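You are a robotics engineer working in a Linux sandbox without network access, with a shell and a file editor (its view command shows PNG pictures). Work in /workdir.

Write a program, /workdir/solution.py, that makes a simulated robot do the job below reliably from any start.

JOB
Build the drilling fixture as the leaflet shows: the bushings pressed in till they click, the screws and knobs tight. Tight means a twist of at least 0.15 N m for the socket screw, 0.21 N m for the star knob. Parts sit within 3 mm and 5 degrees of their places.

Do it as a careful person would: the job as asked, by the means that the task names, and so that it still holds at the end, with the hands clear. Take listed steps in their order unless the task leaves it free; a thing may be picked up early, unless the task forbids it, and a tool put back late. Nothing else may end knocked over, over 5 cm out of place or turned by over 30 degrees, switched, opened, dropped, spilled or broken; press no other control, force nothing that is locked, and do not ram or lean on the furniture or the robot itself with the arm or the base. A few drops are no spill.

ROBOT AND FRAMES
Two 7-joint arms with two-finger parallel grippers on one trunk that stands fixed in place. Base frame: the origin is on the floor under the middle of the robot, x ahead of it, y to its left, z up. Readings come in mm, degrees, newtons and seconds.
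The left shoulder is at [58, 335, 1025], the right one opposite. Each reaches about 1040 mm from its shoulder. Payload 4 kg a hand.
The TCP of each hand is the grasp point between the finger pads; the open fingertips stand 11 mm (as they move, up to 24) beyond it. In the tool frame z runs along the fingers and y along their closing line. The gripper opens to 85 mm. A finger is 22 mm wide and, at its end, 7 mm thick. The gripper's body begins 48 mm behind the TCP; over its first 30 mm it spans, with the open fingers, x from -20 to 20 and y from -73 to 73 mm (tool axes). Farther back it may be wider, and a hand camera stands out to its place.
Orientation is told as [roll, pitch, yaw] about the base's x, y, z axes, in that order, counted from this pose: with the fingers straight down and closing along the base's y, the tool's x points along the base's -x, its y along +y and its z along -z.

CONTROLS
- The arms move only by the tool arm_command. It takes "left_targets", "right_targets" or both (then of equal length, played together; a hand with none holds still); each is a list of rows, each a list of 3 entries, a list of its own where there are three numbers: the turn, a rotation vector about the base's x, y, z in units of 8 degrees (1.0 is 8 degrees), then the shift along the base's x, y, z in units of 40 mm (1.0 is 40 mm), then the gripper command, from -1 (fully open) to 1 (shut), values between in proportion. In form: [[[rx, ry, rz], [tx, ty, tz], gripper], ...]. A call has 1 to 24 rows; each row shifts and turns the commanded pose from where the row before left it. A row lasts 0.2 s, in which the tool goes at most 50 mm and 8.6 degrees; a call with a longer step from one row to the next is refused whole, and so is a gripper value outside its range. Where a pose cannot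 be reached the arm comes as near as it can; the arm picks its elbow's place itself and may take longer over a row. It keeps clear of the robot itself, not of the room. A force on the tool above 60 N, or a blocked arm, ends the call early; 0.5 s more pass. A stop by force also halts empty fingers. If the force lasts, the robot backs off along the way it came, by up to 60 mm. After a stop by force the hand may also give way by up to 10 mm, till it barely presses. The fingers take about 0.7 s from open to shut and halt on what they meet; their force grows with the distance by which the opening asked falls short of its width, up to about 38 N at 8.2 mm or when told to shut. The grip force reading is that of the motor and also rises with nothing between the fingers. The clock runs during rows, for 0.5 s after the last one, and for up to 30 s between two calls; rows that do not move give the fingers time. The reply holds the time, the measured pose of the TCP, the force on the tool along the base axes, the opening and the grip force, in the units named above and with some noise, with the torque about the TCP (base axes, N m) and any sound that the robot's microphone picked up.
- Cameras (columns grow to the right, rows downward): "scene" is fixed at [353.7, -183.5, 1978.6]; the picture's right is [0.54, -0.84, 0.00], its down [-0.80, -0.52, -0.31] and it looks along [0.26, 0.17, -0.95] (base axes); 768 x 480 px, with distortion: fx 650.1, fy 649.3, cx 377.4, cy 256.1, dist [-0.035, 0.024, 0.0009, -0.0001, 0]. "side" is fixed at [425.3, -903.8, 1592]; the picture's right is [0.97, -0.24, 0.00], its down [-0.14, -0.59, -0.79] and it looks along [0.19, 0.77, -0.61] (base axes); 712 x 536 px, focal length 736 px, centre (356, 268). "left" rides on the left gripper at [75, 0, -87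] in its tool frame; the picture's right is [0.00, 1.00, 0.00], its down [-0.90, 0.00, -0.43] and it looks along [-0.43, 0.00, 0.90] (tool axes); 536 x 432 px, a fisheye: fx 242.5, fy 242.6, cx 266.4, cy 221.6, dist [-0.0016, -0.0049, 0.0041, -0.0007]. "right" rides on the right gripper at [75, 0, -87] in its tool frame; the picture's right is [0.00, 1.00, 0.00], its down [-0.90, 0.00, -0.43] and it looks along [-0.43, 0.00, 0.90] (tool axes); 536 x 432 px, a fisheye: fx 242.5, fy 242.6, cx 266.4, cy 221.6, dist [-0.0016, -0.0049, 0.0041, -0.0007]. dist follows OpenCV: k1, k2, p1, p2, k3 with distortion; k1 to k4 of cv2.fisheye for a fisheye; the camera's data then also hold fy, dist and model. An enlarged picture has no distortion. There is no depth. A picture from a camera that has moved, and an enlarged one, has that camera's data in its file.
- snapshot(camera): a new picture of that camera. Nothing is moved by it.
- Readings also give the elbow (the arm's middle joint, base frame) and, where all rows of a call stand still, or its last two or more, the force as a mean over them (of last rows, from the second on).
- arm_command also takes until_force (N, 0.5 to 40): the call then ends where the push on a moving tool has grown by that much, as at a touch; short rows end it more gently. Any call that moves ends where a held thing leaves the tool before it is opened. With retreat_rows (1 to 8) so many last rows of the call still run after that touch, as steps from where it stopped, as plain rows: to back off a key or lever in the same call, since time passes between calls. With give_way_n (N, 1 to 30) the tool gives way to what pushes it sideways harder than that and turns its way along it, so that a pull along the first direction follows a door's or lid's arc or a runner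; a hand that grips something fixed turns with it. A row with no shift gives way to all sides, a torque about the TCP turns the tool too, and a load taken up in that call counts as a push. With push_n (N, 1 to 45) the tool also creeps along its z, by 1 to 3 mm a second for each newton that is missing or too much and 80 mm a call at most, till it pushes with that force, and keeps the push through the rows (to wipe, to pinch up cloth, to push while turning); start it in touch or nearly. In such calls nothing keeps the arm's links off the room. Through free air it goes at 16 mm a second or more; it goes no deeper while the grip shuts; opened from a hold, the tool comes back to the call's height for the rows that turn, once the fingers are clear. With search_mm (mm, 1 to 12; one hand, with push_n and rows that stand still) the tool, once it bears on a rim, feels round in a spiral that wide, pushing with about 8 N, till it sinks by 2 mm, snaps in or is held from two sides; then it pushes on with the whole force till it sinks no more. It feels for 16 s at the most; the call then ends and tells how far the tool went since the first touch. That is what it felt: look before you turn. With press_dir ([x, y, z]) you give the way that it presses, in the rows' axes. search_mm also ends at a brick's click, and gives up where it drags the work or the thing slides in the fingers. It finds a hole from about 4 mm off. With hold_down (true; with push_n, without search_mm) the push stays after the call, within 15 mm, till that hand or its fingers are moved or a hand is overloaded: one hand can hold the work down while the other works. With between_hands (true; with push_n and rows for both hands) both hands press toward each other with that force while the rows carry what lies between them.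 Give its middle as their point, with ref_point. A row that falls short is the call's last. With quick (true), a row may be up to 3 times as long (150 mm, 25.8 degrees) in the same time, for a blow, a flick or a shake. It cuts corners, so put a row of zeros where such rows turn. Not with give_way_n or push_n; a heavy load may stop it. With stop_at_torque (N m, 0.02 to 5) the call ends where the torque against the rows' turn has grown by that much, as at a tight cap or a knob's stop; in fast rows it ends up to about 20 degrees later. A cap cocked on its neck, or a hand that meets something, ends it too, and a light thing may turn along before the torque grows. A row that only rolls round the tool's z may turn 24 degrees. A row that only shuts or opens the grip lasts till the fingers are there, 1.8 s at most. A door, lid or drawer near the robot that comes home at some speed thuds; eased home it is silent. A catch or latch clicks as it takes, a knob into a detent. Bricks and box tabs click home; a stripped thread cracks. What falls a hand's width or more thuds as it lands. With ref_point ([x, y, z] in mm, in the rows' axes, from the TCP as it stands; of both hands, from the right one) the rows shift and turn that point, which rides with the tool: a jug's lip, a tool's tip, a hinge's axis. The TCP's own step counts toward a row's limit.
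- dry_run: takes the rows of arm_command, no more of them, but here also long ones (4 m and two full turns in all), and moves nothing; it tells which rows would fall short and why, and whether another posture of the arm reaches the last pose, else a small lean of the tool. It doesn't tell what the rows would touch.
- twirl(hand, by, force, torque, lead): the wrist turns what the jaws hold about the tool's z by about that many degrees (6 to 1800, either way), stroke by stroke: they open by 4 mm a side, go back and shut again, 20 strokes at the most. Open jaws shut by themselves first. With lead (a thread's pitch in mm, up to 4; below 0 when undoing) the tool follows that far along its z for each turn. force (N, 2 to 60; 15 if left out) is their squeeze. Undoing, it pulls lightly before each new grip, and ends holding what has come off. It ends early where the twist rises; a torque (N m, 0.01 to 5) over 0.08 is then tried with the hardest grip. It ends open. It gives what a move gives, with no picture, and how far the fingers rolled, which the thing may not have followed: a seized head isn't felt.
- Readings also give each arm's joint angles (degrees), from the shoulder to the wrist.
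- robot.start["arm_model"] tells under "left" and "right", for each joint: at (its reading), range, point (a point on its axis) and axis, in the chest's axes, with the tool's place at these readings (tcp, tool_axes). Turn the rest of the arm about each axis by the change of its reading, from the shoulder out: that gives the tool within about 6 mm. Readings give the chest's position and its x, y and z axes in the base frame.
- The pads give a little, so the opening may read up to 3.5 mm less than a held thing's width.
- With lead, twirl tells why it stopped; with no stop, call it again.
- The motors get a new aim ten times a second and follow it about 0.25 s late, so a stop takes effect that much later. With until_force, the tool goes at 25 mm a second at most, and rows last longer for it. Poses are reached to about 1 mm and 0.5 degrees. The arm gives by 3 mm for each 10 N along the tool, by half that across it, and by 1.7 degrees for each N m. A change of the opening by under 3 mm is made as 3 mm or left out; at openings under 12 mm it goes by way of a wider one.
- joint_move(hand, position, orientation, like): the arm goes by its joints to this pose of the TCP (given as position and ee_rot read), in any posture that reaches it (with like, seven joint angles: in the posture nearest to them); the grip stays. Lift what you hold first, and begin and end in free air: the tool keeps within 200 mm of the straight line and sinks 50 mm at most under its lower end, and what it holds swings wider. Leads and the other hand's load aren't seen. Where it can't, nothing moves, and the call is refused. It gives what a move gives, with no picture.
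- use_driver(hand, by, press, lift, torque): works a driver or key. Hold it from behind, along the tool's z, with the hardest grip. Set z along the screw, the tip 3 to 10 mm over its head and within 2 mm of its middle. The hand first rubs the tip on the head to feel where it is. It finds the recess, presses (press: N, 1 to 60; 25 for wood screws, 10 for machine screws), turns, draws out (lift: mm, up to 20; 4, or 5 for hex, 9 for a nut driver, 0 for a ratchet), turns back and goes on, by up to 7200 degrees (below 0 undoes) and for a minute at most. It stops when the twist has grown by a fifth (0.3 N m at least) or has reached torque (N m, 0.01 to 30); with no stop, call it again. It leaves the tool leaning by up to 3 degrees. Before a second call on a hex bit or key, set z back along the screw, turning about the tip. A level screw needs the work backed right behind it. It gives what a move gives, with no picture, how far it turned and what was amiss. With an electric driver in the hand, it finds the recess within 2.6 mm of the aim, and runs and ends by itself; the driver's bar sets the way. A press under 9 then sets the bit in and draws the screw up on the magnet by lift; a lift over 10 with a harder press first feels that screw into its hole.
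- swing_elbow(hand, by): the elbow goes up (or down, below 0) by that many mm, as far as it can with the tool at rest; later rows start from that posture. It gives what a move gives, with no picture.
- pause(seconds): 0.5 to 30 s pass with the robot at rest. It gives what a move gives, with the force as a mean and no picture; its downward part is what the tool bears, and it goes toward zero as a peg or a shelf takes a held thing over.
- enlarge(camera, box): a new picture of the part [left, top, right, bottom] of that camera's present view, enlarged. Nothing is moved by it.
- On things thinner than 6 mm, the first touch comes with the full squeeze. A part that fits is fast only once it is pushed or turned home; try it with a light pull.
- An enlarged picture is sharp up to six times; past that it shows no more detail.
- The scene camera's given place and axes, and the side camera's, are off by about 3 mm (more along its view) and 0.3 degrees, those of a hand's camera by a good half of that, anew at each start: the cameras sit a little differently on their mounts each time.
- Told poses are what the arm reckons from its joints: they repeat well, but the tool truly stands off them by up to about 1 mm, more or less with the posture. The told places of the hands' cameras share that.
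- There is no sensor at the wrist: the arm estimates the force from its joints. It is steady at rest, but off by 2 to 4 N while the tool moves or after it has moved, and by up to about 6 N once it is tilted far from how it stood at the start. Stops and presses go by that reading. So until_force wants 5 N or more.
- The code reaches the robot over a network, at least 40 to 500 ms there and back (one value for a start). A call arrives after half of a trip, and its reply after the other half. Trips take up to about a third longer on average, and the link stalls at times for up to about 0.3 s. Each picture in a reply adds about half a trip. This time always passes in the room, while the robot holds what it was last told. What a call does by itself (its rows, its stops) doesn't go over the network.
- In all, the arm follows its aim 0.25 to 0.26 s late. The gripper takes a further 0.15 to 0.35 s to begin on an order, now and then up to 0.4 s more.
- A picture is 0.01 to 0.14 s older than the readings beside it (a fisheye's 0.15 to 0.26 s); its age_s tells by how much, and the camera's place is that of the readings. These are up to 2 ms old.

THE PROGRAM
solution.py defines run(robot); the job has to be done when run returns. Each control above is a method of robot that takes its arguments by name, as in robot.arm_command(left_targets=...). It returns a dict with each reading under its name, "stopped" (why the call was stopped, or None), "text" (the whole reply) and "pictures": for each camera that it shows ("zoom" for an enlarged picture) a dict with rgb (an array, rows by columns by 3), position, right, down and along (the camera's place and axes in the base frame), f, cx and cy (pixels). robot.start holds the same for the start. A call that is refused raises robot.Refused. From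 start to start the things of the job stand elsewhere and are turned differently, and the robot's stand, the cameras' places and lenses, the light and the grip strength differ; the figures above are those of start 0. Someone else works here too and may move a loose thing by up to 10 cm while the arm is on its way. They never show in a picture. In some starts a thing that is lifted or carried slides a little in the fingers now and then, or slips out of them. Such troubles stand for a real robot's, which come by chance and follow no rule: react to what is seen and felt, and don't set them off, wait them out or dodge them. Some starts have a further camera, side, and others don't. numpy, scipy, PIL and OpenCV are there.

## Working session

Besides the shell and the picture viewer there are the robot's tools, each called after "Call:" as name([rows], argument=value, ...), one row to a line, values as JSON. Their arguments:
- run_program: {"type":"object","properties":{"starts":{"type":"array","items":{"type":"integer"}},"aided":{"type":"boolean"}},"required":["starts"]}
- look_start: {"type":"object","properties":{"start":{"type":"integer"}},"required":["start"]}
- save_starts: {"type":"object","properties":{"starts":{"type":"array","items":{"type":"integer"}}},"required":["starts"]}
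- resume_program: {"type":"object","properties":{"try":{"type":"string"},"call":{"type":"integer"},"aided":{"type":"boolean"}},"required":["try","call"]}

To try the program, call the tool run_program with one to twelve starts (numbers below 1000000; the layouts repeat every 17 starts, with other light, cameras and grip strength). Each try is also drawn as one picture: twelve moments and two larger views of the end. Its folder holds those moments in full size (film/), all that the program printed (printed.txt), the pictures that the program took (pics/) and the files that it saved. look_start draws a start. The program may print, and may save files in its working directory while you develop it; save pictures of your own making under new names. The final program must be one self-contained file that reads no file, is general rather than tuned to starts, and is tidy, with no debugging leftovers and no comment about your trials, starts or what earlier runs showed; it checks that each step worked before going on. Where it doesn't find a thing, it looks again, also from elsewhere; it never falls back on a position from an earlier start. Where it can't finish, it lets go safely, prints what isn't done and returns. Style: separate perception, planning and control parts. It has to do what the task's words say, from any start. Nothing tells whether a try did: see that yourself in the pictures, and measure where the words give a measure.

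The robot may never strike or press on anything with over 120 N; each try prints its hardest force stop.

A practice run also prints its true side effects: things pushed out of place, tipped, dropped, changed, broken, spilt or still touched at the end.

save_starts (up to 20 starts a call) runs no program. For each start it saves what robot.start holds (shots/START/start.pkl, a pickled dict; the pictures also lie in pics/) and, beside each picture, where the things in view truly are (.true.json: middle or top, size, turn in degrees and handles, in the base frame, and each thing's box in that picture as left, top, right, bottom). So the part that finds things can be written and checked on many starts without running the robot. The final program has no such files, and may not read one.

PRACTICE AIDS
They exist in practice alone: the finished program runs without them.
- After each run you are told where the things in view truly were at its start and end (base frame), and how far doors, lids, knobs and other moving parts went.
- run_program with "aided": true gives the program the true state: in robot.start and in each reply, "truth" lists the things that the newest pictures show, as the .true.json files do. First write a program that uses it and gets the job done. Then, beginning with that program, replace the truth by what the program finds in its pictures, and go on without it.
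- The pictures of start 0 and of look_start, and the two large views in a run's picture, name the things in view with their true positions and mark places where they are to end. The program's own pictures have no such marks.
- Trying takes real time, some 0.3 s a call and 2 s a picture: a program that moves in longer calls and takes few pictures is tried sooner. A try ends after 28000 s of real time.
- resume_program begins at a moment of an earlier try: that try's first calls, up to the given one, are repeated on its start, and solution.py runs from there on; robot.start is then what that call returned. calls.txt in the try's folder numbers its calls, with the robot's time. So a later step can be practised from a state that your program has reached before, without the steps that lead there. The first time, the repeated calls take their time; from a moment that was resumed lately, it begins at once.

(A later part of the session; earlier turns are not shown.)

Call:
run_program(starts=[18,21,23,27,31,39,36])

```text
start 18: the program ran to its end; ended at 24 s after 11 calls; force stops 0; side effects: none; picture: runs/018_start18/film.png
truly, at the start (base frame, mm): bushing bridge middle [838.0, 223.0, 754.0], turned 142.0 degrees; fixture fence middle [677.0, 233.0, 758.0], turned -73.0 degrees; stop pin middle [747.0, -345.0, 773.0], turned -90.0 degrees; socket screw middle [695.0, -402.0, 754.0], turned -178.0 degrees; socket screw middle [540.0, -318.0, 751.0], turned -171.0 degrees; star knob middle [560.0, 12.0, 762.0], turned 98.0 degrees; star knob middle [614.0, -128.0, 762.0], turned 102.0 degrees; red drill bushing middle [705.0, -345.0, 770.0], turned -90.0 degrees; yellow drill bushing middle [610.0, -345.0, 770.0], turned -90.0 degrees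; green drill bushing middle [657.0, -345.0, 770.0], turned -90.0 degrees; t-handle hex key middle [760.0, -435.0, 812.0], turned -90.0 degrees; drilling fixture base middle [725.0, -150.0, 777.0], turned -90.0 degrees
truly, at the end (base frame, mm): bushing bridge middle [838.0, 223.0, 754.0], turned 142.0 degrees; fixture fence middle [677.0, 233.0, 758.0], turned -73.0 degrees; stop pin middle [747.0, -345.0, 773.0], turned -90.0 degrees; socket screw middle [695.0, -402.0, 754.0], turned -178.0 degrees; socket screw middle [540.0, -318.0, 751.0], turned -171.0 degrees; star knob middle [560.0, 12.0, 762.0], turned 98.0 degrees; star knob middle [614.0, -128.0, 762.0], turned 102.0 degrees; red drill bushing middle [705.0, -345.0, 770.0], turned -90.0 degrees; yellow drill bushing middle [610.0, -345.0, 770.0], turned -90.0 degrees; green drill bushing middle [657.0, -345.0, 770.0], turned -90.0 degrees; t-handle hex key middle [760.0, -435.0, 812.0], turned -90.0 degrees
[7] Giving up: the right hand has no free way.
[11] Not done: bridge, left screw, right screw, red bushing, yellow bushing, green bushing, fence, left knob, right knob, stop pin.
[11] real 14 cpu 1 sim 24 MB 127

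start 21: the program ran to its end; ended at 2724 s after 1255 calls; force stops 0; side effects: none; picture: runs/018_start21/film.png
truly, at the start (base frame, mm): bushing bridge middle [715.0, 100.0, 763.0], turned 0.0 degrees; fixture fence middle [715.0, 32.0, 767.0], turned 0.0 degrees; stop pin middle [747.0, -345.0, 773.0], turned -90.0 degrees; socket screw middle [565.0, -429.0, 754.0], turned -122.0 degrees; socket screw middle [698.0, -420.0, 754.0], turned -67.0 degrees; star knob middle [745.0, 157.0, 762.0], turned -27.0 degrees; star knob middle [814.0, 299.0, 753.0], turned -121.0 degrees; red drill bushing middle [705.0, -345.0, 770.0], turned -90.0 degrees; yellow drill bushing middle [610.0, -345.0, 770.0], turned -90.0 degrees; green drill bushing middle [657.0, -345.0, 770.0], turned -90.0 degrees; t-handle hex key middle [760.0, -435.0, 812.0], turned -90.0 degrees; fixture parts board middle [715.0, -150.0, 769.0], turned -90.0 degrees; drilling fixture base middle [725.0, -150.0, 777.0], turned -90.0 degrees
truly, at the end (base frame, mm): bushing bridge middle [705.0, -147.0, 796.0], turned -90.0 degrees; fixture fence middle [775.0, -147.0, 778.0], turned 90.0 degrees; stop pin middle [670.0, -193.0, 769.0], turned -41.0 degrees; socket screw middle [706.0, -228.0, 794.0], turned -150.0 degrees; socket screw middle [705.0, -68.0, 794.0], turned 44.0 degrees; star knob middle [776.0, -217.0, 802.0], turned -60.0 degrees; star knob middle [775.0, -77.0, 802.0], turned -163.0 degrees; red drill bushing middle [705.0, -109.0, 802.0], turned -56.0 degrees; yellow drill bushing middle [705.0, -147.0, 802.0], turned -75.0 degrees; green drill bushing middle [705.0, -185.0, 802.0], turned -62.0 degrees
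[154] Setback: the fingers missed the socket screw.
[190] INJECT socket screw [ 685. -379.  798.]
[191] Setback: the socket screw is not between the fingers.
[374] Setback: the right screw sits badly in the fingers.
[499] Setback: the turning was stopped: it turns too hard, or the strokes slip, at about 0.38 N m.
[548] The left screw bears 0.18 N m.
[606] The right screw bears 0.19 N m.
[896] INJECT fence [ 706. -153.  821.]
[897] Setback: the fence is not between the fingers.
[1054] The left knob bears 0.34 N m.
[1157] The right knob bears 0.52 N m.
[1255] The drilling fixture is built.
[1255] real 3210 cpu 262 sim 2720 MB 422

start 23: the program ran to its end; ended at 2599 s after 1424 calls; force stops 0; side effects: none; picture: runs/018_start23/film.png
truly, at the start (base frame, mm): bushing bridge middle [774.0, 298.0, 757.0], turned 85.0 degrees; fixture fence middle [715.0, 132.0, 767.0], turned 0.0 degrees; stop pin middle [747.0, -245.0, 773.0], turned -90.0 degrees; socket screw middle [818.0, -207.0, 754.0], turned 55.0 degrees; socket screw middle [550.0, -62.0, 754.0], turned 120.0 degrees; star knob middle [855.0, 292.0, 762.0], turned 125.0 degrees; star knob middle [711.0, 366.0, 753.0], turned -96.0 degrees; red drill bushing middle [705.0, -245.0, 770.0], turned -90.0 degrees; yellow drill bushing middle [610.0, -245.0, 770.0], turned -90.0 degrees; green drill bushing middle [657.0, -245.0, 770.0], turned -90.0 degrees; t-handle hex key middle [760.0, -335.0, 812.0], turned -90.0 degrees; fixture parts board middle [715.0, -50.0, 769.0], turned -90.0 degrees; drilling fixture base middle [725.0, -50.0, 777.0], turned -90.0 degrees
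truly, at the end (base frame, mm): bushing bridge middle [705.0, -49.0, 796.0], turned -90.0 degrees; fixture fence middle [774.0, -49.0, 778.0], turned -90.0 degrees; stop pin middle [669.0, -94.0, 769.0], turned -2.0 degrees; socket screw middle [705.0, -128.0, 794.0], turned -88.0 degrees; socket screw middle [704.0, 32.0, 794.0], turned -108.0 degrees; star knob middle [774.0, 22.0, 802.0], turned 122.0 degrees; star knob middle [775.0, -118.0, 802.0], turned 137.0 degrees; red drill bushing middle [704.0, -11.0, 802.0], turned -48.0 degrees; yellow drill bushing middle [705.0, -49.0, 802.0], turned -62.0 degrees; green drill bushing middle [705.0, -87.0, 802.0], turned -56.0 degrees; hinge box middle [610.0, -685.0, 748.0], turned -6.0 degrees
[264] Setback: the fingers missed the socket screw.
[311] Setback: the fingers missed the socket screw.
[522] The left screw bears 0.24 N m.
[580] The right screw bears 0.20 N m.
[626] INJECT red bushing [ 650. -117.  825.]
[627] Setback: the red bushing is not between the fingers.
[942] INJECT fence [715. 132. 793.]
[943] Setback: the fence is not between the fingers.
[1038] INJECT star knob [699. 252. 811.]
[1039] Setback: the star knob is not between the fingers.
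[1147] The left knob bears 0.44 N m.
[1284] The right knob bears 0.42 N m.
[1318] INJECT stop pin [ 748. -245.  799.]
[1319] Setback: the stop pin is not between the fingers.
[1424] The drilling fixture is built.
[1424] real 3266 cpu 254 sim 2597 MB 399

start 27: the program ran to its end; ended at 2408 s after 1183 calls; force stops 0; side effects: none; picture: runs/018_start27/film.png
truly, at the start (base frame, mm): bushing bridge middle [612.0, 192.0, 756.0], turned 58.0 degrees; fixture fence middle [715.0, 32.0, 767.0], turned 0.0 degrees; stop pin middle [747.0, -345.0, 773.0], turned -90.0 degrees; socket screw middle [570.0, -110.0, 754.0], turned -109.0 degrees; socket screw middle [623.0, -421.0, 754.0], turned 168.0 degrees; star knob middle [834.0, 258.0, 753.0], turned 155.0 degrees; star knob middle [906.0, -23.0, 755.0], turned 104.0 degrees; red drill bushing middle [705.0, -345.0, 770.0], turned -90.0 degrees; yellow drill bushing middle [610.0, -345.0, 770.0], turned -90.0 degrees; green drill bushing middle [657.0, -345.0, 770.0], turned -90.0 degrees; t-handle hex key middle [760.0, -435.0, 812.0], turned -90.0 degrees; drilling fixture base middle [725.0, -150.0, 777.0], turned -90.0 degrees; fixture parts board middle [715.0, -150.0, 769.0], turned -90.0 degrees
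truly, at the end (base frame, mm): bushing bridge middle [707.0, -150.0, 796.0], turned -90.0 degrees; fixture fence middle [777.0, -150.0, 778.0], turned -90.0 degrees; stop pin middle [671.0, -196.0, 769.0], turned -79.0 degrees; socket screw middle [707.0, -71.0, 794.0], turned -137.0 degrees; socket screw middle [707.0, -231.0, 794.0], turned -94.0 degrees; star knob middle [777.0, -81.0, 802.0], turned 46.0 degrees; star knob middle [777.0, -221.0, 802.0], turned 118.0 degrees; red drill bushing middle [707.0, -112.0, 802.0], turned -59.0 degrees; yellow drill bushing middle [707.0, -150.0, 802.0], turned -76.0 degrees; green drill bushing middle [707.0, -188.0, 802.0], turned -90.0 degrees
[357] The left screw bears 0.22 N m.
[417] The right screw bears 0.21 N m.
[685] INJECT fence [715.  33. 832.]
[686] Setback: the fence is not between the fingers.
[813] INJECT star knob [791. 145. 809.]
[814] Setback: the star knob is not between the fingers.
[920] The left knob bears 0.43 N m.
[1045] The right knob bears 0.44 N m.
[1080] INJECT stop pin [ 730. -329.  833.]
[1081] Setback: the stop pin is not between the fingers.
[1183] The drilling fixture is built.
[1183] real 2698 cpu 183 sim 2406 MB 422

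start 31: the program ran to its end; ended at 2211 s after 1073 calls; force stops 0; side effects: none; picture: runs/018_start31/film.png
truly, at the start (base frame, mm): bushing bridge middle [717.0, 464.0, 752.0], turned 152.0 degrees; fixture fence middle [715.0, 232.0, 767.0], turned 0.0 degrees; stop pin middle [747.0, -145.0, 773.0], turned -90.0 degrees; socket screw middle [718.0, -109.0, 754.0], turned -87.0 degrees; socket screw middle [851.0, -57.0, 754.0], turned -178.0 degrees; star knob middle [507.0, 70.0, 756.0], turned -87.0 degrees; star knob middle [581.0, 148.0, 762.0], turned -117.0 degrees; red drill bushing middle [705.0, -145.0, 770.0], turned -90.0 degrees; yellow drill bushing middle [610.0, -145.0, 770.0], turned -90.0 degrees; green drill bushing middle [657.0, -145.0, 770.0], turned -90.0 degrees; t-handle hex key middle [760.0, -235.0, 812.0], turned -90.0 degrees
truly, at the end (base frame, mm): bushing bridge middle [742.0, 407.0, 754.0], turned -177.0 degrees; fixture fence middle [715.0, 232.0, 767.0], turned 0.0 degrees; stop pin middle [747.0, -145.0, 773.0], turned -90.0 degrees; socket screw middle [718.0, -109.0, 754.0], turned -87.0 degrees; socket screw middle [851.0, -57.0, 754.0], turned -178.0 degrees; star knob middle [507.0, 70.0, 756.0], turned -87.0 degrees; star knob middle [581.0, 148.0, 762.0], turned -117.0 degrees; red drill bushing middle [705.0, -145.0, 770.0], turned -90.0 degrees; yellow drill bushing middle [610.0, -145.0, 770.0], turned -90.0 degrees; green drill bushing middle [657.0, -145.0, 770.0], turned -90.0 degrees; hinge box middle [610.0, -585.0, 748.0], turned -6.0 degrees
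[91] Setback: the bridge is no longer where it was.
[139] INJECT bridge [742. 400. 801.]
[140] Setback: the bridge is not between the fingers.
[295] Setback: no bridge is to be seen.
[450] Setback: no bridge is to be seen.
[604] Setback: no bridge is to be seen.
[760] Setback: no bridge is to be seen.
[916] Setback: no bridge is to be seen.
[1071] Setback: no bridge is to be seen.
[1071] Giving up: no bridge is to be seen.
[1073] Not done: bridge, left screw, right screw, red bushing, yellow bushing, green bushing, fence, left knob, right knob, stop pin.
[1073] real 1844 cpu 256 sim 2210 MB 416

start 39: the program ran to its end; ended at 2341 s after 1152 calls; force stops 0; side effects: none; picture: runs/018_start39/film.png
truly, at the start (base frame, mm): bushing bridge middle [822.0, 338.0, 747.0], turned 6.0 degrees; fixture fence middle [696.0, 119.0, 767.0], turned 169.0 degrees; stop pin middle [747.0, -245.0, 773.0], turned -90.0 degrees; socket screw middle [618.0, -319.0, 754.0], turned -143.0 degrees; socket screw middle [537.0, -166.0, 745.0], turned -21.0 degrees; star knob middle [850.0, 59.0, 762.0], turned 17.0 degrees; star knob middle [602.0, 363.0, 753.0], turned -113.0 degrees; red drill bushing middle [705.0, -245.0, 770.0], turned -90.0 degrees; yellow drill bushing middle [610.0, -245.0, 770.0], turned -90.0 degrees; green drill bushing middle [657.0, -245.0, 770.0], turned -90.0 degrees; t-handle hex key middle [760.0, -335.0, 812.0], turned -90.0 degrees; fixture parts board middle [715.0, -50.0, 769.0], turned -90.0 degrees; drilling fixture base middle [725.0, -50.0, 777.0], turned -90.0 degrees
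truly, at the end (base frame, mm): bushing bridge middle [703.0, -49.0, 796.0], turned -90.0 degrees; fixture fence middle [772.0, -48.0, 778.0], turned 90.0 degrees; stop pin middle [667.0, -93.0, 769.0], turned -41.0 degrees; socket screw middle [703.0, -129.0, 794.0], turned 99.0 degrees; socket screw middle [703.0, 31.0, 794.0], turned 96.0 degrees; star knob middle [773.0, -118.0, 802.0], turned -59.0 degrees; star knob middle [773.0, 22.0, 802.0], turned -162.0 degrees; red drill bushing middle [702.0, -11.0, 802.0], turned -50.0 degrees; yellow drill bushing middle [703.0, -49.0, 802.0], turned -72.0 degrees; green drill bushing middle [703.0, -87.0, 802.0], turned -48.0 degrees; hinge box middle [610.0, -685.0, 748.0], turned -6.0 degrees
[421] The left screw bears 0.20 N m.
[481] The right screw bears 0.19 N m.
[745] INJECT fence [696. 120. 834.]
[746] Setback: the fence is not between the fingers.
[874] INJECT star knob [617. 296. 806.]
[875] Setback: the star knob is not between the fingers.
[965] The left knob bears 0.30 N m.
[1054] The right knob bears 0.47 N m.
[1152] The drilling fixture is built.
[1152] real 2898 cpu 230 sim 2338 MB 437

start 36: the program ran to its end; ended at 3354 s after 1924 calls; force stops 0; side effects: none; picture: runs/018_start36/film.png
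truly, at the start (base frame, mm): bushing bridge middle [613.0, 281.0, 754.0], turned -140.0 degrees; fixture fence middle [715.0, 82.0, 767.0], turned 0.0 degrees; stop pin middle [747.0, -295.0, 773.0], turned -90.0 degrees; socket screw middle [618.0, -388.0, 754.0], turned -165.0 degrees; socket screw middle [619.0, -168.0, 754.0], turned 144.0 degrees; star knob middle [555.0, 23.0, 762.0], turned -76.0 degrees; star knob middle [793.0, 246.0, 762.0], turned -56.0 degrees; red drill bushing middle [705.0, -295.0, 770.0], turned -90.0 degrees; yellow drill bushing middle [610.0, -295.0, 770.0], turned -90.0 degrees; green drill bushing middle [657.0, -295.0, 770.0], turned -90.0 degrees; drilling fixture base middle [725.0, -100.0, 777.0], turned -90.0 degrees; fixture parts board middle [715.0, -100.0, 769.0], turned -90.0 degrees; t-handle hex key middle [760.0, -385.0, 812.0], turned -90.0 degrees
truly, at the end (base frame, mm): bushing bridge middle [706.0, -99.0, 796.0], turned -90.0 degrees; fixture fence middle [603.0, -428.0, 763.0], turned -60.0 degrees; stop pin middle [747.0, -295.0, 773.0], turned -90.0 degrees; socket screw middle [706.0, -179.0, 794.0], turned -134.0 degrees; socket screw middle [706.0, -19.0, 794.0], turned -93.0 degrees; star knob middle [619.0, 220.0, 762.0], turned -59.0 degrees; star knob middle [793.0, 246.0, 762.0], turned -56.0 degrees; red drill bushing middle [706.0, -61.0, 802.0], turned -32.0 degrees; yellow drill bushing middle [706.0, -99.0, 802.0], turned -50.0 degrees; green drill bushing middle [706.0, -137.0, 802.0], turned -47.0 degrees
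[368] The left screw bears 0.23 N m.
[429] The right screw bears 0.29 N m.
[551] INJECT yellow bushing [ 610. -175.  848.]
[552] Setback: the yellow bushing is not between the fingers.
[802] INJECT fence [715.  82. 834.]
[803] Setback: the fence is not between the fingers.
[843] Setback: the fence is not where it was seen.
[1238] Setback: the fence does not keep still in the fingers.
[1297] Setback: the fence is not where it was seen.
[1381] Setback: the fence is not where it was seen.
[1511] Setback: the fence is not where it was seen.
[1685] Setback: no fence is to be seen.
[1859] Setback: no fence is to be seen.
[1859] Giving up: no fence is to be seen.
[1924] Not done: fence, left knob, right knob, stop pin.
[1924] real 3988 cpu 762 sim 3324 MB 434
```

```bash
cd /workdir && ls && cat build.sh && wc -l src/*.py && cat /tmp/mock3.txt | tail -50 && df -h . && ls runs
```

```text
L
__pycache__
build.sh
ed.py
exp
mont.py
pics
runs
shots
solution.py
src
start0
#!/bin/bash
# ./build.sh -> final; ./build.sh dev [extra files] -> with the logging wrapper
cd /workdir; cat src/[a-z]_*.py > solution.py
if [ "$1" = dev ]; then shift; cat exp/dev_tail.py "$@" >> solution.py; fi
python3 -m py_compile solution.py && wc -l solution.py; python3 -m pyflakes solution.py 2>/dev/null
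   221 src/a_geometry.py
   256 src/b_parts.py
   330 src/c_perception.py
   499 src/d_planning.py
   224 src/e_control.py
   282 src/f_lookout.py
   340 src/g_job.py
  2152 total
Setback: the base cannot be pushed along.
Setback: the base cannot be pushed along.
   bridge [ 825. -113.  756.] NONE
   push base [-95.  -0.  -0.] False
Setback: the base cannot be pushed along.
   push base [-95.  -0.  -0.] False
Setback: the base cannot be pushed along.
   push base [-95.  -0.  -0.] False
Setback: the base cannot be pushed along.
Setback: the base cannot be pushed along.
GIVEUP the base cannot be pushed along
Not done: bridge, left screw, right screw, red bushing, yellow bushing, green bushing, fence, left knob, right knob, stop pin.
== 4/156 picks 11 rows 2498 38s
== 5/157 picks 14 rows 3085 79s
== 7/158 picks 12 rows 2670 58s
== 8/159 picks 12 rows 2649 56s
== 9/160 picks 12 rows 2623 54s
== 10/161 picks 13 rows 2708 62s
== 14/162 picks 14 rows 3015 275s
   socket screw [ 832. -236.  755.] NONE
   push socket screw [-12.   0.   0.] True
Setback: the fingers cannot get at the socket screw.
   socket screw [ 820. -235.  755.] NONE
   push socket screw [-14. -24.   0.] True
Setback: the fingers cannot get at the socket screw.
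== 15/163 picks 12 rows 2707 72s
== 0/164 picks 11 rows 2548 55s
== 1/165 picks 14 rows 2916 75s
== 2/166 picks 13 rows 2820 70s
== 3/167 picks 11 rows 2503 45s
== 4/168 picks 13 rows 2814 52s
== 5/169 picks 12 rows 2670 58s
== 7/170 picks 18 rows 3400 156s
   socket screw [ 545. -198.  753.] NONE
   push socket screw [ -0. -28.   0.] True
Setback: the fingers cannot get at the socket screw.
   socket screw [ 545. -227.  753.] NONE
   push socket screw [ -0. -28.   0.] True
Setback: the fingers cannot get at the socket screw.
   socket screw [ 545. -255.  753.] NONE
   push socket screw [ -0. -28.   0.] True
Setback: the fingers cannot get at the socket screw.
   socket screw [ 545. -283.  753.] NONE
   push socket screw [ -0. -28.   0.] True
Setback: the fingers cannot get at the socket screw.
== 8/171 picks 12 rows 2637 36s
== 9/172 picks 15 rows 3020 60s
== 10/173 picks 12 rows 2637 52s
== 14/174 picks 12 rows 2764 47s
== 15/175 picks 15 rows 3020 80s
Filesystem      Size  Used Avail Use% Mounted on
/dev/vda        252G  6.2G   75G   8% /
002_start0
003_start4
004_start4
005_start4
006_start4
007_start4
008_start4
009_start0
009_start1
009_start10
009_start12
009_start14
009_start15
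009_start16
009_start3
009_start5
009_start6
009_start7
009_start8
010_start2
010_start4
010_start9
011_start11
011_start2
011_start4
012_start4
013_start4
014_start4
015_start0
015_start1
015_start10
015_start11
015_start13
015_start14
015_start2
015_start4
015_start6
015_start7
016_start17
016_start19
016_start20
016_start22
016_start24
016_start28
017_start25
017_start26
017_start29
017_start30
017_start32
017_start33
017_start41
018_start18
018_start21
018_start23
018_start27
018_start31
018_start36
018_start39
```

```bash
cd /workdir && bash build.sh && cat src/a_geometry.py src/b_parts.py
```

```text
2152 solution.py
```

```bash
cd /workdir && cat src/c_perception.py
```

```text
# ======================================================================================
# Perception: finding shapes in pictures and fitting their edges
# ======================================================================================

DIRECTIONS = circle(16)[:8]     # the directions in which edge strength is mapped
SURE, LIKELY = 0.8, 0.55        # credits at which a sighting needs no rival, and counts at all


class View:
    """An undistorted picture, its camera's pose, and the hands that may stand in the way."""

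    def __init__(self, picture, camera, focus, hands=()):
        self.camera = camera
        self.f = picture["f"]
        self.centre = np.array([picture["cx"], picture["cy"]]) - 0.5
        self.image = cv2.GaussianBlur(picture["rgb"].astype(np.float32) / 255, (0, 0), 0.8)
        self.size = np.array(self.image.shape[1::-1])
        self.scale = self.f / max(apply(inverse(camera), focus)[2], 30)     # pixels per mm
        self.hands = list(hands)
        self.maps = {}

    @property
    def eye(self):
        return self.camera[:3, 3]

    def project(self, points):
        local = apply(inverse(self.camera), points)
        return self.f * local[..., :2] / np.maximum(local[..., 2:], 1) + self.centre

    def rays(self, pixels):
        return unit(np.c_[(pixels - self.centre) / self.f, np.ones(len(pixels))]) @ self.camera[:3, :3].T

    def contains(self, pixels, border=3):
        return ((pixels > border) & (pixels < self.size - 1 - border)).all(axis=-1)

    def likeness(self, colour):
        """For each pixel, from 0 to 1, how well it has a colour; black is judged by its surroundings."""
        if colour not in self.maps:
            hue, saturation, brightness = cv2.split(cv2.cvtColor(self.image, cv2.COLOR_RGB2HSV))
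            if colour is BLACK:
                span = int(16 * self.scale) | 1
                around = cv2.morphologyEx(brightness, cv2.MORPH_CLOSE, np.ones((span, span), np.uint8))
                around = np.minimum(around, 0.45) + 0.02
                like = ramp((brightness + 0.02) / around, 0.75, 0.45) * ramp(brightness * saturation / around, 0.22, 0.12)
            else:
                off = np.abs((hue - np.mean(colour.hue) + 180) % 360 - 180) - np.ptp(colour.hue) / 2
                glare = ramp(brightness, 0.85, 1)
                like = (ramp(off - 12 * glare ** 2, 6, 0)
                        * ramp(saturation * (1 + glare) - colour.saturation[0], -0.12, 0)
                        * ramp(saturation - colour.saturation[1], 0.12, 0)
                        * ramp(brightness - colour.brightness, -0.12, 0))
            self.maps[colour] = like.astype(np.float32)
        return self.maps[colour]

    def edge_strength(self, slack):
        """For each of DIRECTIONS and each pixel, from 0 to 255, how clear an edge runs within slack pixels."""
        if slack not in self.maps:
            smooth = cv2.GaussianBlur(self.image, (0, 0), max(0.5, 0.25 * self.scale))
            dx, dy = (cv2.Sobel(smooth, -1, i, 1 - i, scale=0.25) for i in (1, 0))
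            xx, xy, yy = (dx * dx).sum(axis=2), (dx * dy).sum(axis=2), (dy * dy).sum(axis=2)
            contrast = np.sqrt(xx + yy) * max(1, 0.25 * self.scale) / (smooth.mean(axis=2) + 0.1)
            disc = cv2.getStructuringElement(cv2.MORPH_ELLIPSE, (2 * slack + 1,) * 2)
            clarity = 255 * ramp(contrast, 0.05, 0.25)
            shares = ((c * c * xx + 2 * c * s * xy + s * s * yy) / (xx + yy + 1e-9) for c, s in DIRECTIONS.tolist())
            self.maps[slack] = np.array([cv2.dilate((clarity * ramp(share, 0.7, 0.93)).astype(np.uint8), disc)
                                         for share in shares])
        return self.maps[slack]


def sample(image, pixels):
    pixels = pixels.astype(np.float32)
    return cv2.remap(image, pixels[..., 0], pixels[..., 1], cv2.INTER_LINEAR, borderMode=cv2.BORDER_REPLICATE)


class Outline:
    """The edge points of a thing that a view should show, with their places in the picture."""

    def __init__(self, kind, pose, view, others=(), most=400):
        shape = kind.shape
        index, contour = shape.visible_edges(apply(inverse(pose), view.eye))
        thinned = np.linspace(0, len(index) - 1, min(most, len(index))).astype(int)
        index, contour = index[thinned], contour[thinned]
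        points = apply(pose, shape.points[index])
        pixels = view.project(points)
        shown = view.contains(pixels) if others is not None else np.ones(len(index), bool)
        for other in [] if others is None else list(others) + view.hands:
            into = inverse(other.pose)
            shown[shown] = ~other.kind.shape.hides(apply(into, points[shown]), apply(into, view.eye), shrink=0.8)
        self.kind, self.view = kind, view
        self.share_shown = shown.sum() / max(len(shown), 1)
        index, points, self.pixels = index[shown], points[shown], pixels[shown]
        self.local = shape.points[index]
        self.contour = contour[shown]
        self.bounds_colour = self.contour & shape.tinted[index]
        along = unit(view.project(points + 0.1 * shape.tangents[index] @ pose[:3, :3].T) - self.pixels)
        outward = view.project(points + 0.1 * shape.faces[index].sum(axis=1) @ pose[:3, :3].T) - self.pixels
        across = along[:, ::-1] * (1, -1)
        self.normals = across * np.where((across * outward).sum(axis=1) < 0, -1, 1)[:, None]

    def edges_nearby(self, width, keep=4):
        """Offsets along the normals, in pixels, of the clearest edges within a width, and their clarity."""
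        view, count = self.view, len(self.pixels)
        step = max(0.5, width / 40)
        offsets = np.arange(-width - 2 * step, width + 2.1 * step, step)
        line = self.pixels[:, None] + offsets[:, None] * self.normals[:, None]
        aside = max(1.0, 0.25 * view.scale)
        strips = [sample(view.image, line + k * aside * self.normals[:, None, ::-1] * (1, -1)) for k in (-1, 0, 1)]
        profile = sum(strips) / 3
        slope = np.linalg.norm(profile[:, 2:] - profile[:, :-2], axis=2) / step
        drift = np.linalg.norm(strips[2] - strips[0], axis=2)[:, 2:-2] / aside
        before, here, after = slope[:, :-2], slope[:, 1:-1], slope[:, 2:]
        contrast = here / (profile[:, 2:-2].mean(axis=2) + 0.1)
        clarity = ((here >= before) & (here > after)) * ramp(drift / (here + 1e-6), 0.9, 0.45)
        clarity = clarity * (0.7 * ramp(contrast, 0.04, 0.14) + 0.3 * ramp(contrast, 0.14, 0.5))
        like = sample(view.likeness(self.kind.colour), line)
        reach = int(np.ceil(2 / step))
        like = np.pad(like, ((0, 0), (reach, reach)), mode="edge")
        fall = (like[:, :-2 * reach] - like[:, 2 * reach:])[:, 2:-2]
        clarity = clarity * np.where(self.bounds_colour[:, None], np.interp(fall, (-0.5, 0, 0.5), (0.3, 0.8, 1)), 0.8)
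        places = offsets[2:-2] + 0.5 * step * (before - after) / np.minimum(before - 2 * here + after, -1e-9)
        best = np.argsort(-clarity, axis=1)[:, :keep]
        rows = np.arange(count)[:, None]
        return np.clip(places[rows, best], -2 * width, 2 * width), clarity[rows, best]

    def gradients(self, pose, pivot):
        """Change of each point's offset with a shift of the thing and a turn about a pivot."""
        view, points = self.view, apply(pose, self.local)
        local = apply(inverse(view.camera), points)
        slant = -(self.normals * local[:, :2]).sum(axis=1) / local[:, 2]
        shift = (np.c_[self.normals, slant] * view.f / local[:, 2:]) @ view.camera[:3, :3].T
        return np.c_[shift, np.radians(np.cross(points - pivot, shift))]

    def agreement(self, tolerance=0.4):
        """The share of the points that lie on an edge of the picture."""
        if len(self.pixels) < 12:
            return 0.0
        near = max(1.0, tolerance * self.view.scale)
        offsets, clarity = self.edges_nearby(2 * near)
        found = (ramp(clarity, 0.1, 0.5) * ramp(np.abs(offsets), 1.6 * near, 0.8 * near)).max(axis=1)
        return float(np.average(found, weights=np.where(self.contour, 1, 0.25)))


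def spread(shift, tilt, spin, axes=np.eye(3)):
    """How unsure a pose is: shifts along the axes, tilts about the first two, a spin about the third."""
    sizes = np.r_[np.broadcast_to(shift, 3), np.broadcast_to(tilt, 2), spin]
    return np.kron(np.eye(2), axes) * sizes


def fit(kind, guess, views, doubt, reach, others=()):
    """The pose near a guess at which a thing's edges meet those of the pictures, sought within reach mm."""
    pivot = apply(guess, kind.shape.middle)
    change, pose = np.zeros(6), guess
    while True:
        rows = []
        for view in views:
            outline = Outline(kind, pose, view, others)
            if len(outline.pixels) >= 6:
                width = max(2.0, reach * view.scale)
                rows.append((outline.gradients(pose, apply(pose, kind.shape.middle)) @ doubt,
                             *outline.edges_nearby(width), np.full(len(outline.pixels), width)))
        if not rows:
            return pose
        slopes, offsets, clarity, widths = (np.concatenate(column) for column in zip(*rows))
        step = np.zeros(6)
        for narrowing in np.geomspace(0.7, 0.2, 8):
            blur = np.maximum(widths * narrowing, 0.5)[:, None]
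            weights = clarity * np.exp(-0.5 * ((offsets - (slopes @ step)[:, None]) / blur) ** 2)
            weights = weights ** 2 / ((weights ** 2).sum(axis=1, keepdims=True) + 0.02) / (2 * blur) ** 2
            normal = slopes.T @ (slopes * weights.sum(axis=1, keepdims=True)) + np.eye(6)
            step = np.linalg.solve(normal, slopes.T @ (weights * offsets).sum(axis=1) - change)
        change += step
        twist = doubt @ change
        pose = shifted(turned(guess, turn(twist[3:]), pivot), twist[:3])
        if reach < max(0.6, 1.5 / max(view.scale for view in views)):
            return pose
        reach *= 0.55


def agreement(kind, pose, views, others=()):
    """How well the pictures bear out a pose, from 0 to 1; little of it in view counts against it."""
    outlines = [Outline(kind, pose, view, others) for view in views]
    shown = np.array([o.share_shown for o in outlines])
    scores = np.array([o.agreement() for o in outlines])
    return float(scores @ shown / max(shown.sum(), 1e-6) * np.interp(shown.max(), (0.1, 0.3, 0.8), (0, 0.8, 1)))


def attitudes(kind):
    """Rotations in which a thing may be lying, in steps that suit its size."""
    for tilt in kind.tilts:
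        span = kind.symmetry if tilt % 180 == 0 else 360
        step = 12 if kind.small else 2
        for yaw in range(0, max(span, 1), step):
            yield turn(UP * yaw) @ turn(EX * tilt)


def likely_spots(kind, view, world, step):
    """Points on the known surfaces, step mm apart, over which the picture has the thing's colour."""
    stride = max(1, round(step * view.scale))
    span = max(1, round(min(0.6 * kind.shape.size[:2].min(), 30) * view.scale))
    like = cv2.blur(view.likeness(kind.colour), (span, span))
    pixels = np.argwhere(like[::stride, ::stride] >= (0 if kind is BOARD else 0.35))[:, ::-1] * stride
    rays = view.rays(pixels)
    along, met = world.cast(view.eye, view.eye + 2500 * rays)
    bearing = np.array([not t.kind.small and t.kind is not LEAFLET for t in world.things] + [False])
    usable = bearing[met] & (rays[:, 2] < -0.3)
    return view.eye + 2500 * along[usable, None] * rays[usable]


def edge_scores(kind, view, rotation, middles, step):
    """For each place of its middle, how well the outline of a thing so turned meets edges."""
    strength = view.edge_strength(max(1, round(0.6 * step * view.scale)))
    origins = middles - rotation @ kind.shape.middle
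    outline = Outline(kind, pose_of(origins.mean(axis=0), rotation), view, None, 64)
    direction = np.abs(outline.normals @ DIRECTIONS.T).argmax(axis=1)
    pixels = view.project(origins[:, None] + outline.local @ rotation.T)
    inside = view.contains(pixels)
    u, v = np.moveaxis(np.rint(pixels * inside[..., None]).astype(int), -1, 0)
    return (strength[direction, v, u] * inside).sum(axis=1) / 255 / (inside.sum(axis=1) + 16)


def best_distinct(kind, scored, apart, count):
    """The best poses among (score, middle, rotation) that differ in place or in direction."""
    chosen, axis = [], 2 if kind.small else 1
    for _, middle, rotation in sorted(scored, key=lambda entry: -entry[0]):
        rivals = [r for m, r in chosen if length(m - middle) < apart]
        if len(rivals) < 3 and all(angle_between(r[:, axis], rotation[:, axis]) > 25 for r in rivals):
            chosen.append((middle, rotation))
        if len(chosen) == count:
            break
    return [pose_of(middle - rotation @ kind.shape.middle, rotation) for middle, rotation in chosen]


def rough_poses(kind, view, spots, step, count):
    """The few poses over some spots at which a thing's outline best meets edges."""
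    cells = np.unique(np.floor(spots[:, :2] / (70 * step)), axis=0, return_inverse=True)[1].ravel()
    scored = []
    for cell in np.unique(cells):
        ground = spots[cells == cell]
        upward = (view.eye - ground) / (view.eye - ground)[:, 2:]
        for rotation in attitudes(kind):
            middles = ground - upward * ((kind.shape.corners - kind.shape.middle) @ rotation[2]).min()
            scores = edge_scores(kind, view, rotation, middles, step)
            scored += [(scores[i], middles[i], rotation) for i in np.argsort(-scores)[:3]]
    return best_distinct(kind, scored, 5 * step, count)


def lay_along_sight(kind, pose, eye, world):
    """The resting pose that looks the same from the eye."""
    sight = apply(pose, kind.shape.middle) - eye
    rest = pose
    for _ in range(2):
        rise = (apply(world.settle(kind, rest), kind.shape.middle) - apply(pose, kind.shape.middle))[2]
        rest = shifted(pose, sight * rise / sight[2])
    return world.settle(kind, rest)


def colour_share(kind, pose, view, others=()):
    """How much of the thing's coloured body, as far as it is in view, shows its colour."""
    corners = view.project(apply(pose, kind.shape.corners))
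    low, high = np.maximum(corners.min(axis=0), 0), np.minimum(corners.max(axis=0), view.size - 1)
    pixels = np.stack(np.meshgrid(*np.linspace(low, high, 24).T), axis=-1).reshape(-1, 2)
    ends, into = view.eye + 2500 * view.rays(pixels), inverse(pose)
    entries = np.array([s.entry(apply(into, view.eye), apply(into, ends)) for s in kind.shape.solids])
    tinted = np.array([s.tinted for s in kind.shape.solids])[entries.argmin(axis=0)]
    unhidden = entries.min(axis=0) < World(list(others) + view.hands).cast(view.eye, ends)[0]
    pixels = pixels[tinted & unhidden & view.contains(pixels, 0)]
    return float(sample(view.likeness(kind.colour), pixels[None]).mean()) if len(pixels) else 0.0


def credit(kind, pose, views, others=(), expected=False):
    """How well edges and colour bear out a pose, from 0 to 1; colour counts less if the thing is expected there."""
    colour = max(colour_share(kind, pose, view, others) for view in views)
    weight = np.interp(colour, (0, 0.3), (0.55, 1)) if expected else ramp(colour, 0.1, 0.5)
    return agreement(kind, pose, views, others) * float(weight)


def find(kind, view, world, near=None, within=np.inf):
    """(Credit, pose) of what looks like such a thing at rest, best first."""
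    step = max(1.5 if kind.small else kind.shape.radius / 28, 2 / view.scale)
    spots = likely_spots(kind, view, world, step)
    if near is not None:
        spots = spots[np.linalg.norm((spots - near)[:, :2], axis=1) < within]
    sightings = []
    for pose in rough_poses(kind, view, spots, step, 6):
        if kind in PARTS:
            pose = lay_along_sight(kind, pose, view.eye, world)
        doubt = spread((step, step, 0.3), 1, 10) if kind.small else spread((step, step, 0.5), 0.1, 2)
        pose = fit(kind, pose, [view], doubt, 1.5 * step, world.things)
        sightings.append((credit(kind, pose, [view], world.things), pose))
    return sorted(sightings, key=lambda entry: -entry[0])


def refit(kind, guess, views, doubt, others=()):
    """(Credit, pose) of a thing that may be off a guess by three times the doubt in any respect."""
    step = 2.0 if kind.small else 3.0

    def fitted(start):
        pose = fit(kind, start, views, doubt, 2 * step, others)
        return credit(kind, pose, views, others, True), pose

    best = fitted(guess)
    if best[0] > SURE:
        return best
    offsets = 6 * qmc.Halton(3, scramble=False).random(401)[1:] - 3
    middles = apply(guess, kind.shape.middle) + offsets @ doubt[:3, :3].T
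    scored = []
    for vector in offsets[:40] @ doubt[3:, 3:].T:
        rotation = turn(vector) @ guess[:3, :3]
        scores = sum(edge_scores(kind, view, rotation, middles, step) for view in views)
        scored += [(scores[i], middles[i], rotation) for i in np.argsort(-scores)[:3]]
    return max([best] + [fitted(pose) for pose in best_distinct(kind, scored, step, 5)], key=lambda entry: entry[0])


def solve_mount(cameras, seen):
    """The error of a hand camera's told pose, and the pose of a level thing seen from several sides."""
    marks = np.c_[circle(4) * 75, np.full(4, 18)]
    rough = levelled(seen[0])

    def unpack(x):
        return pose_of(x[:3], turn(x[3:6])), rough @ pose_of(x[6:9], turn(x[9] * UP))

    def misfits(x):
        mount, pose = unpack(x)
        offsets = [apply(camera @ mount @ inverse(camera) @ one, marks) - apply(pose, marks)
                   for camera, one in zip(cameras, seen)]
        return np.r_[np.ravel(offsets), x[:3] / 3, x[3:6] / 0.2]

    return unpack(least_squares(misfits, np.zeros(10), loss="soft_l1").x)
```

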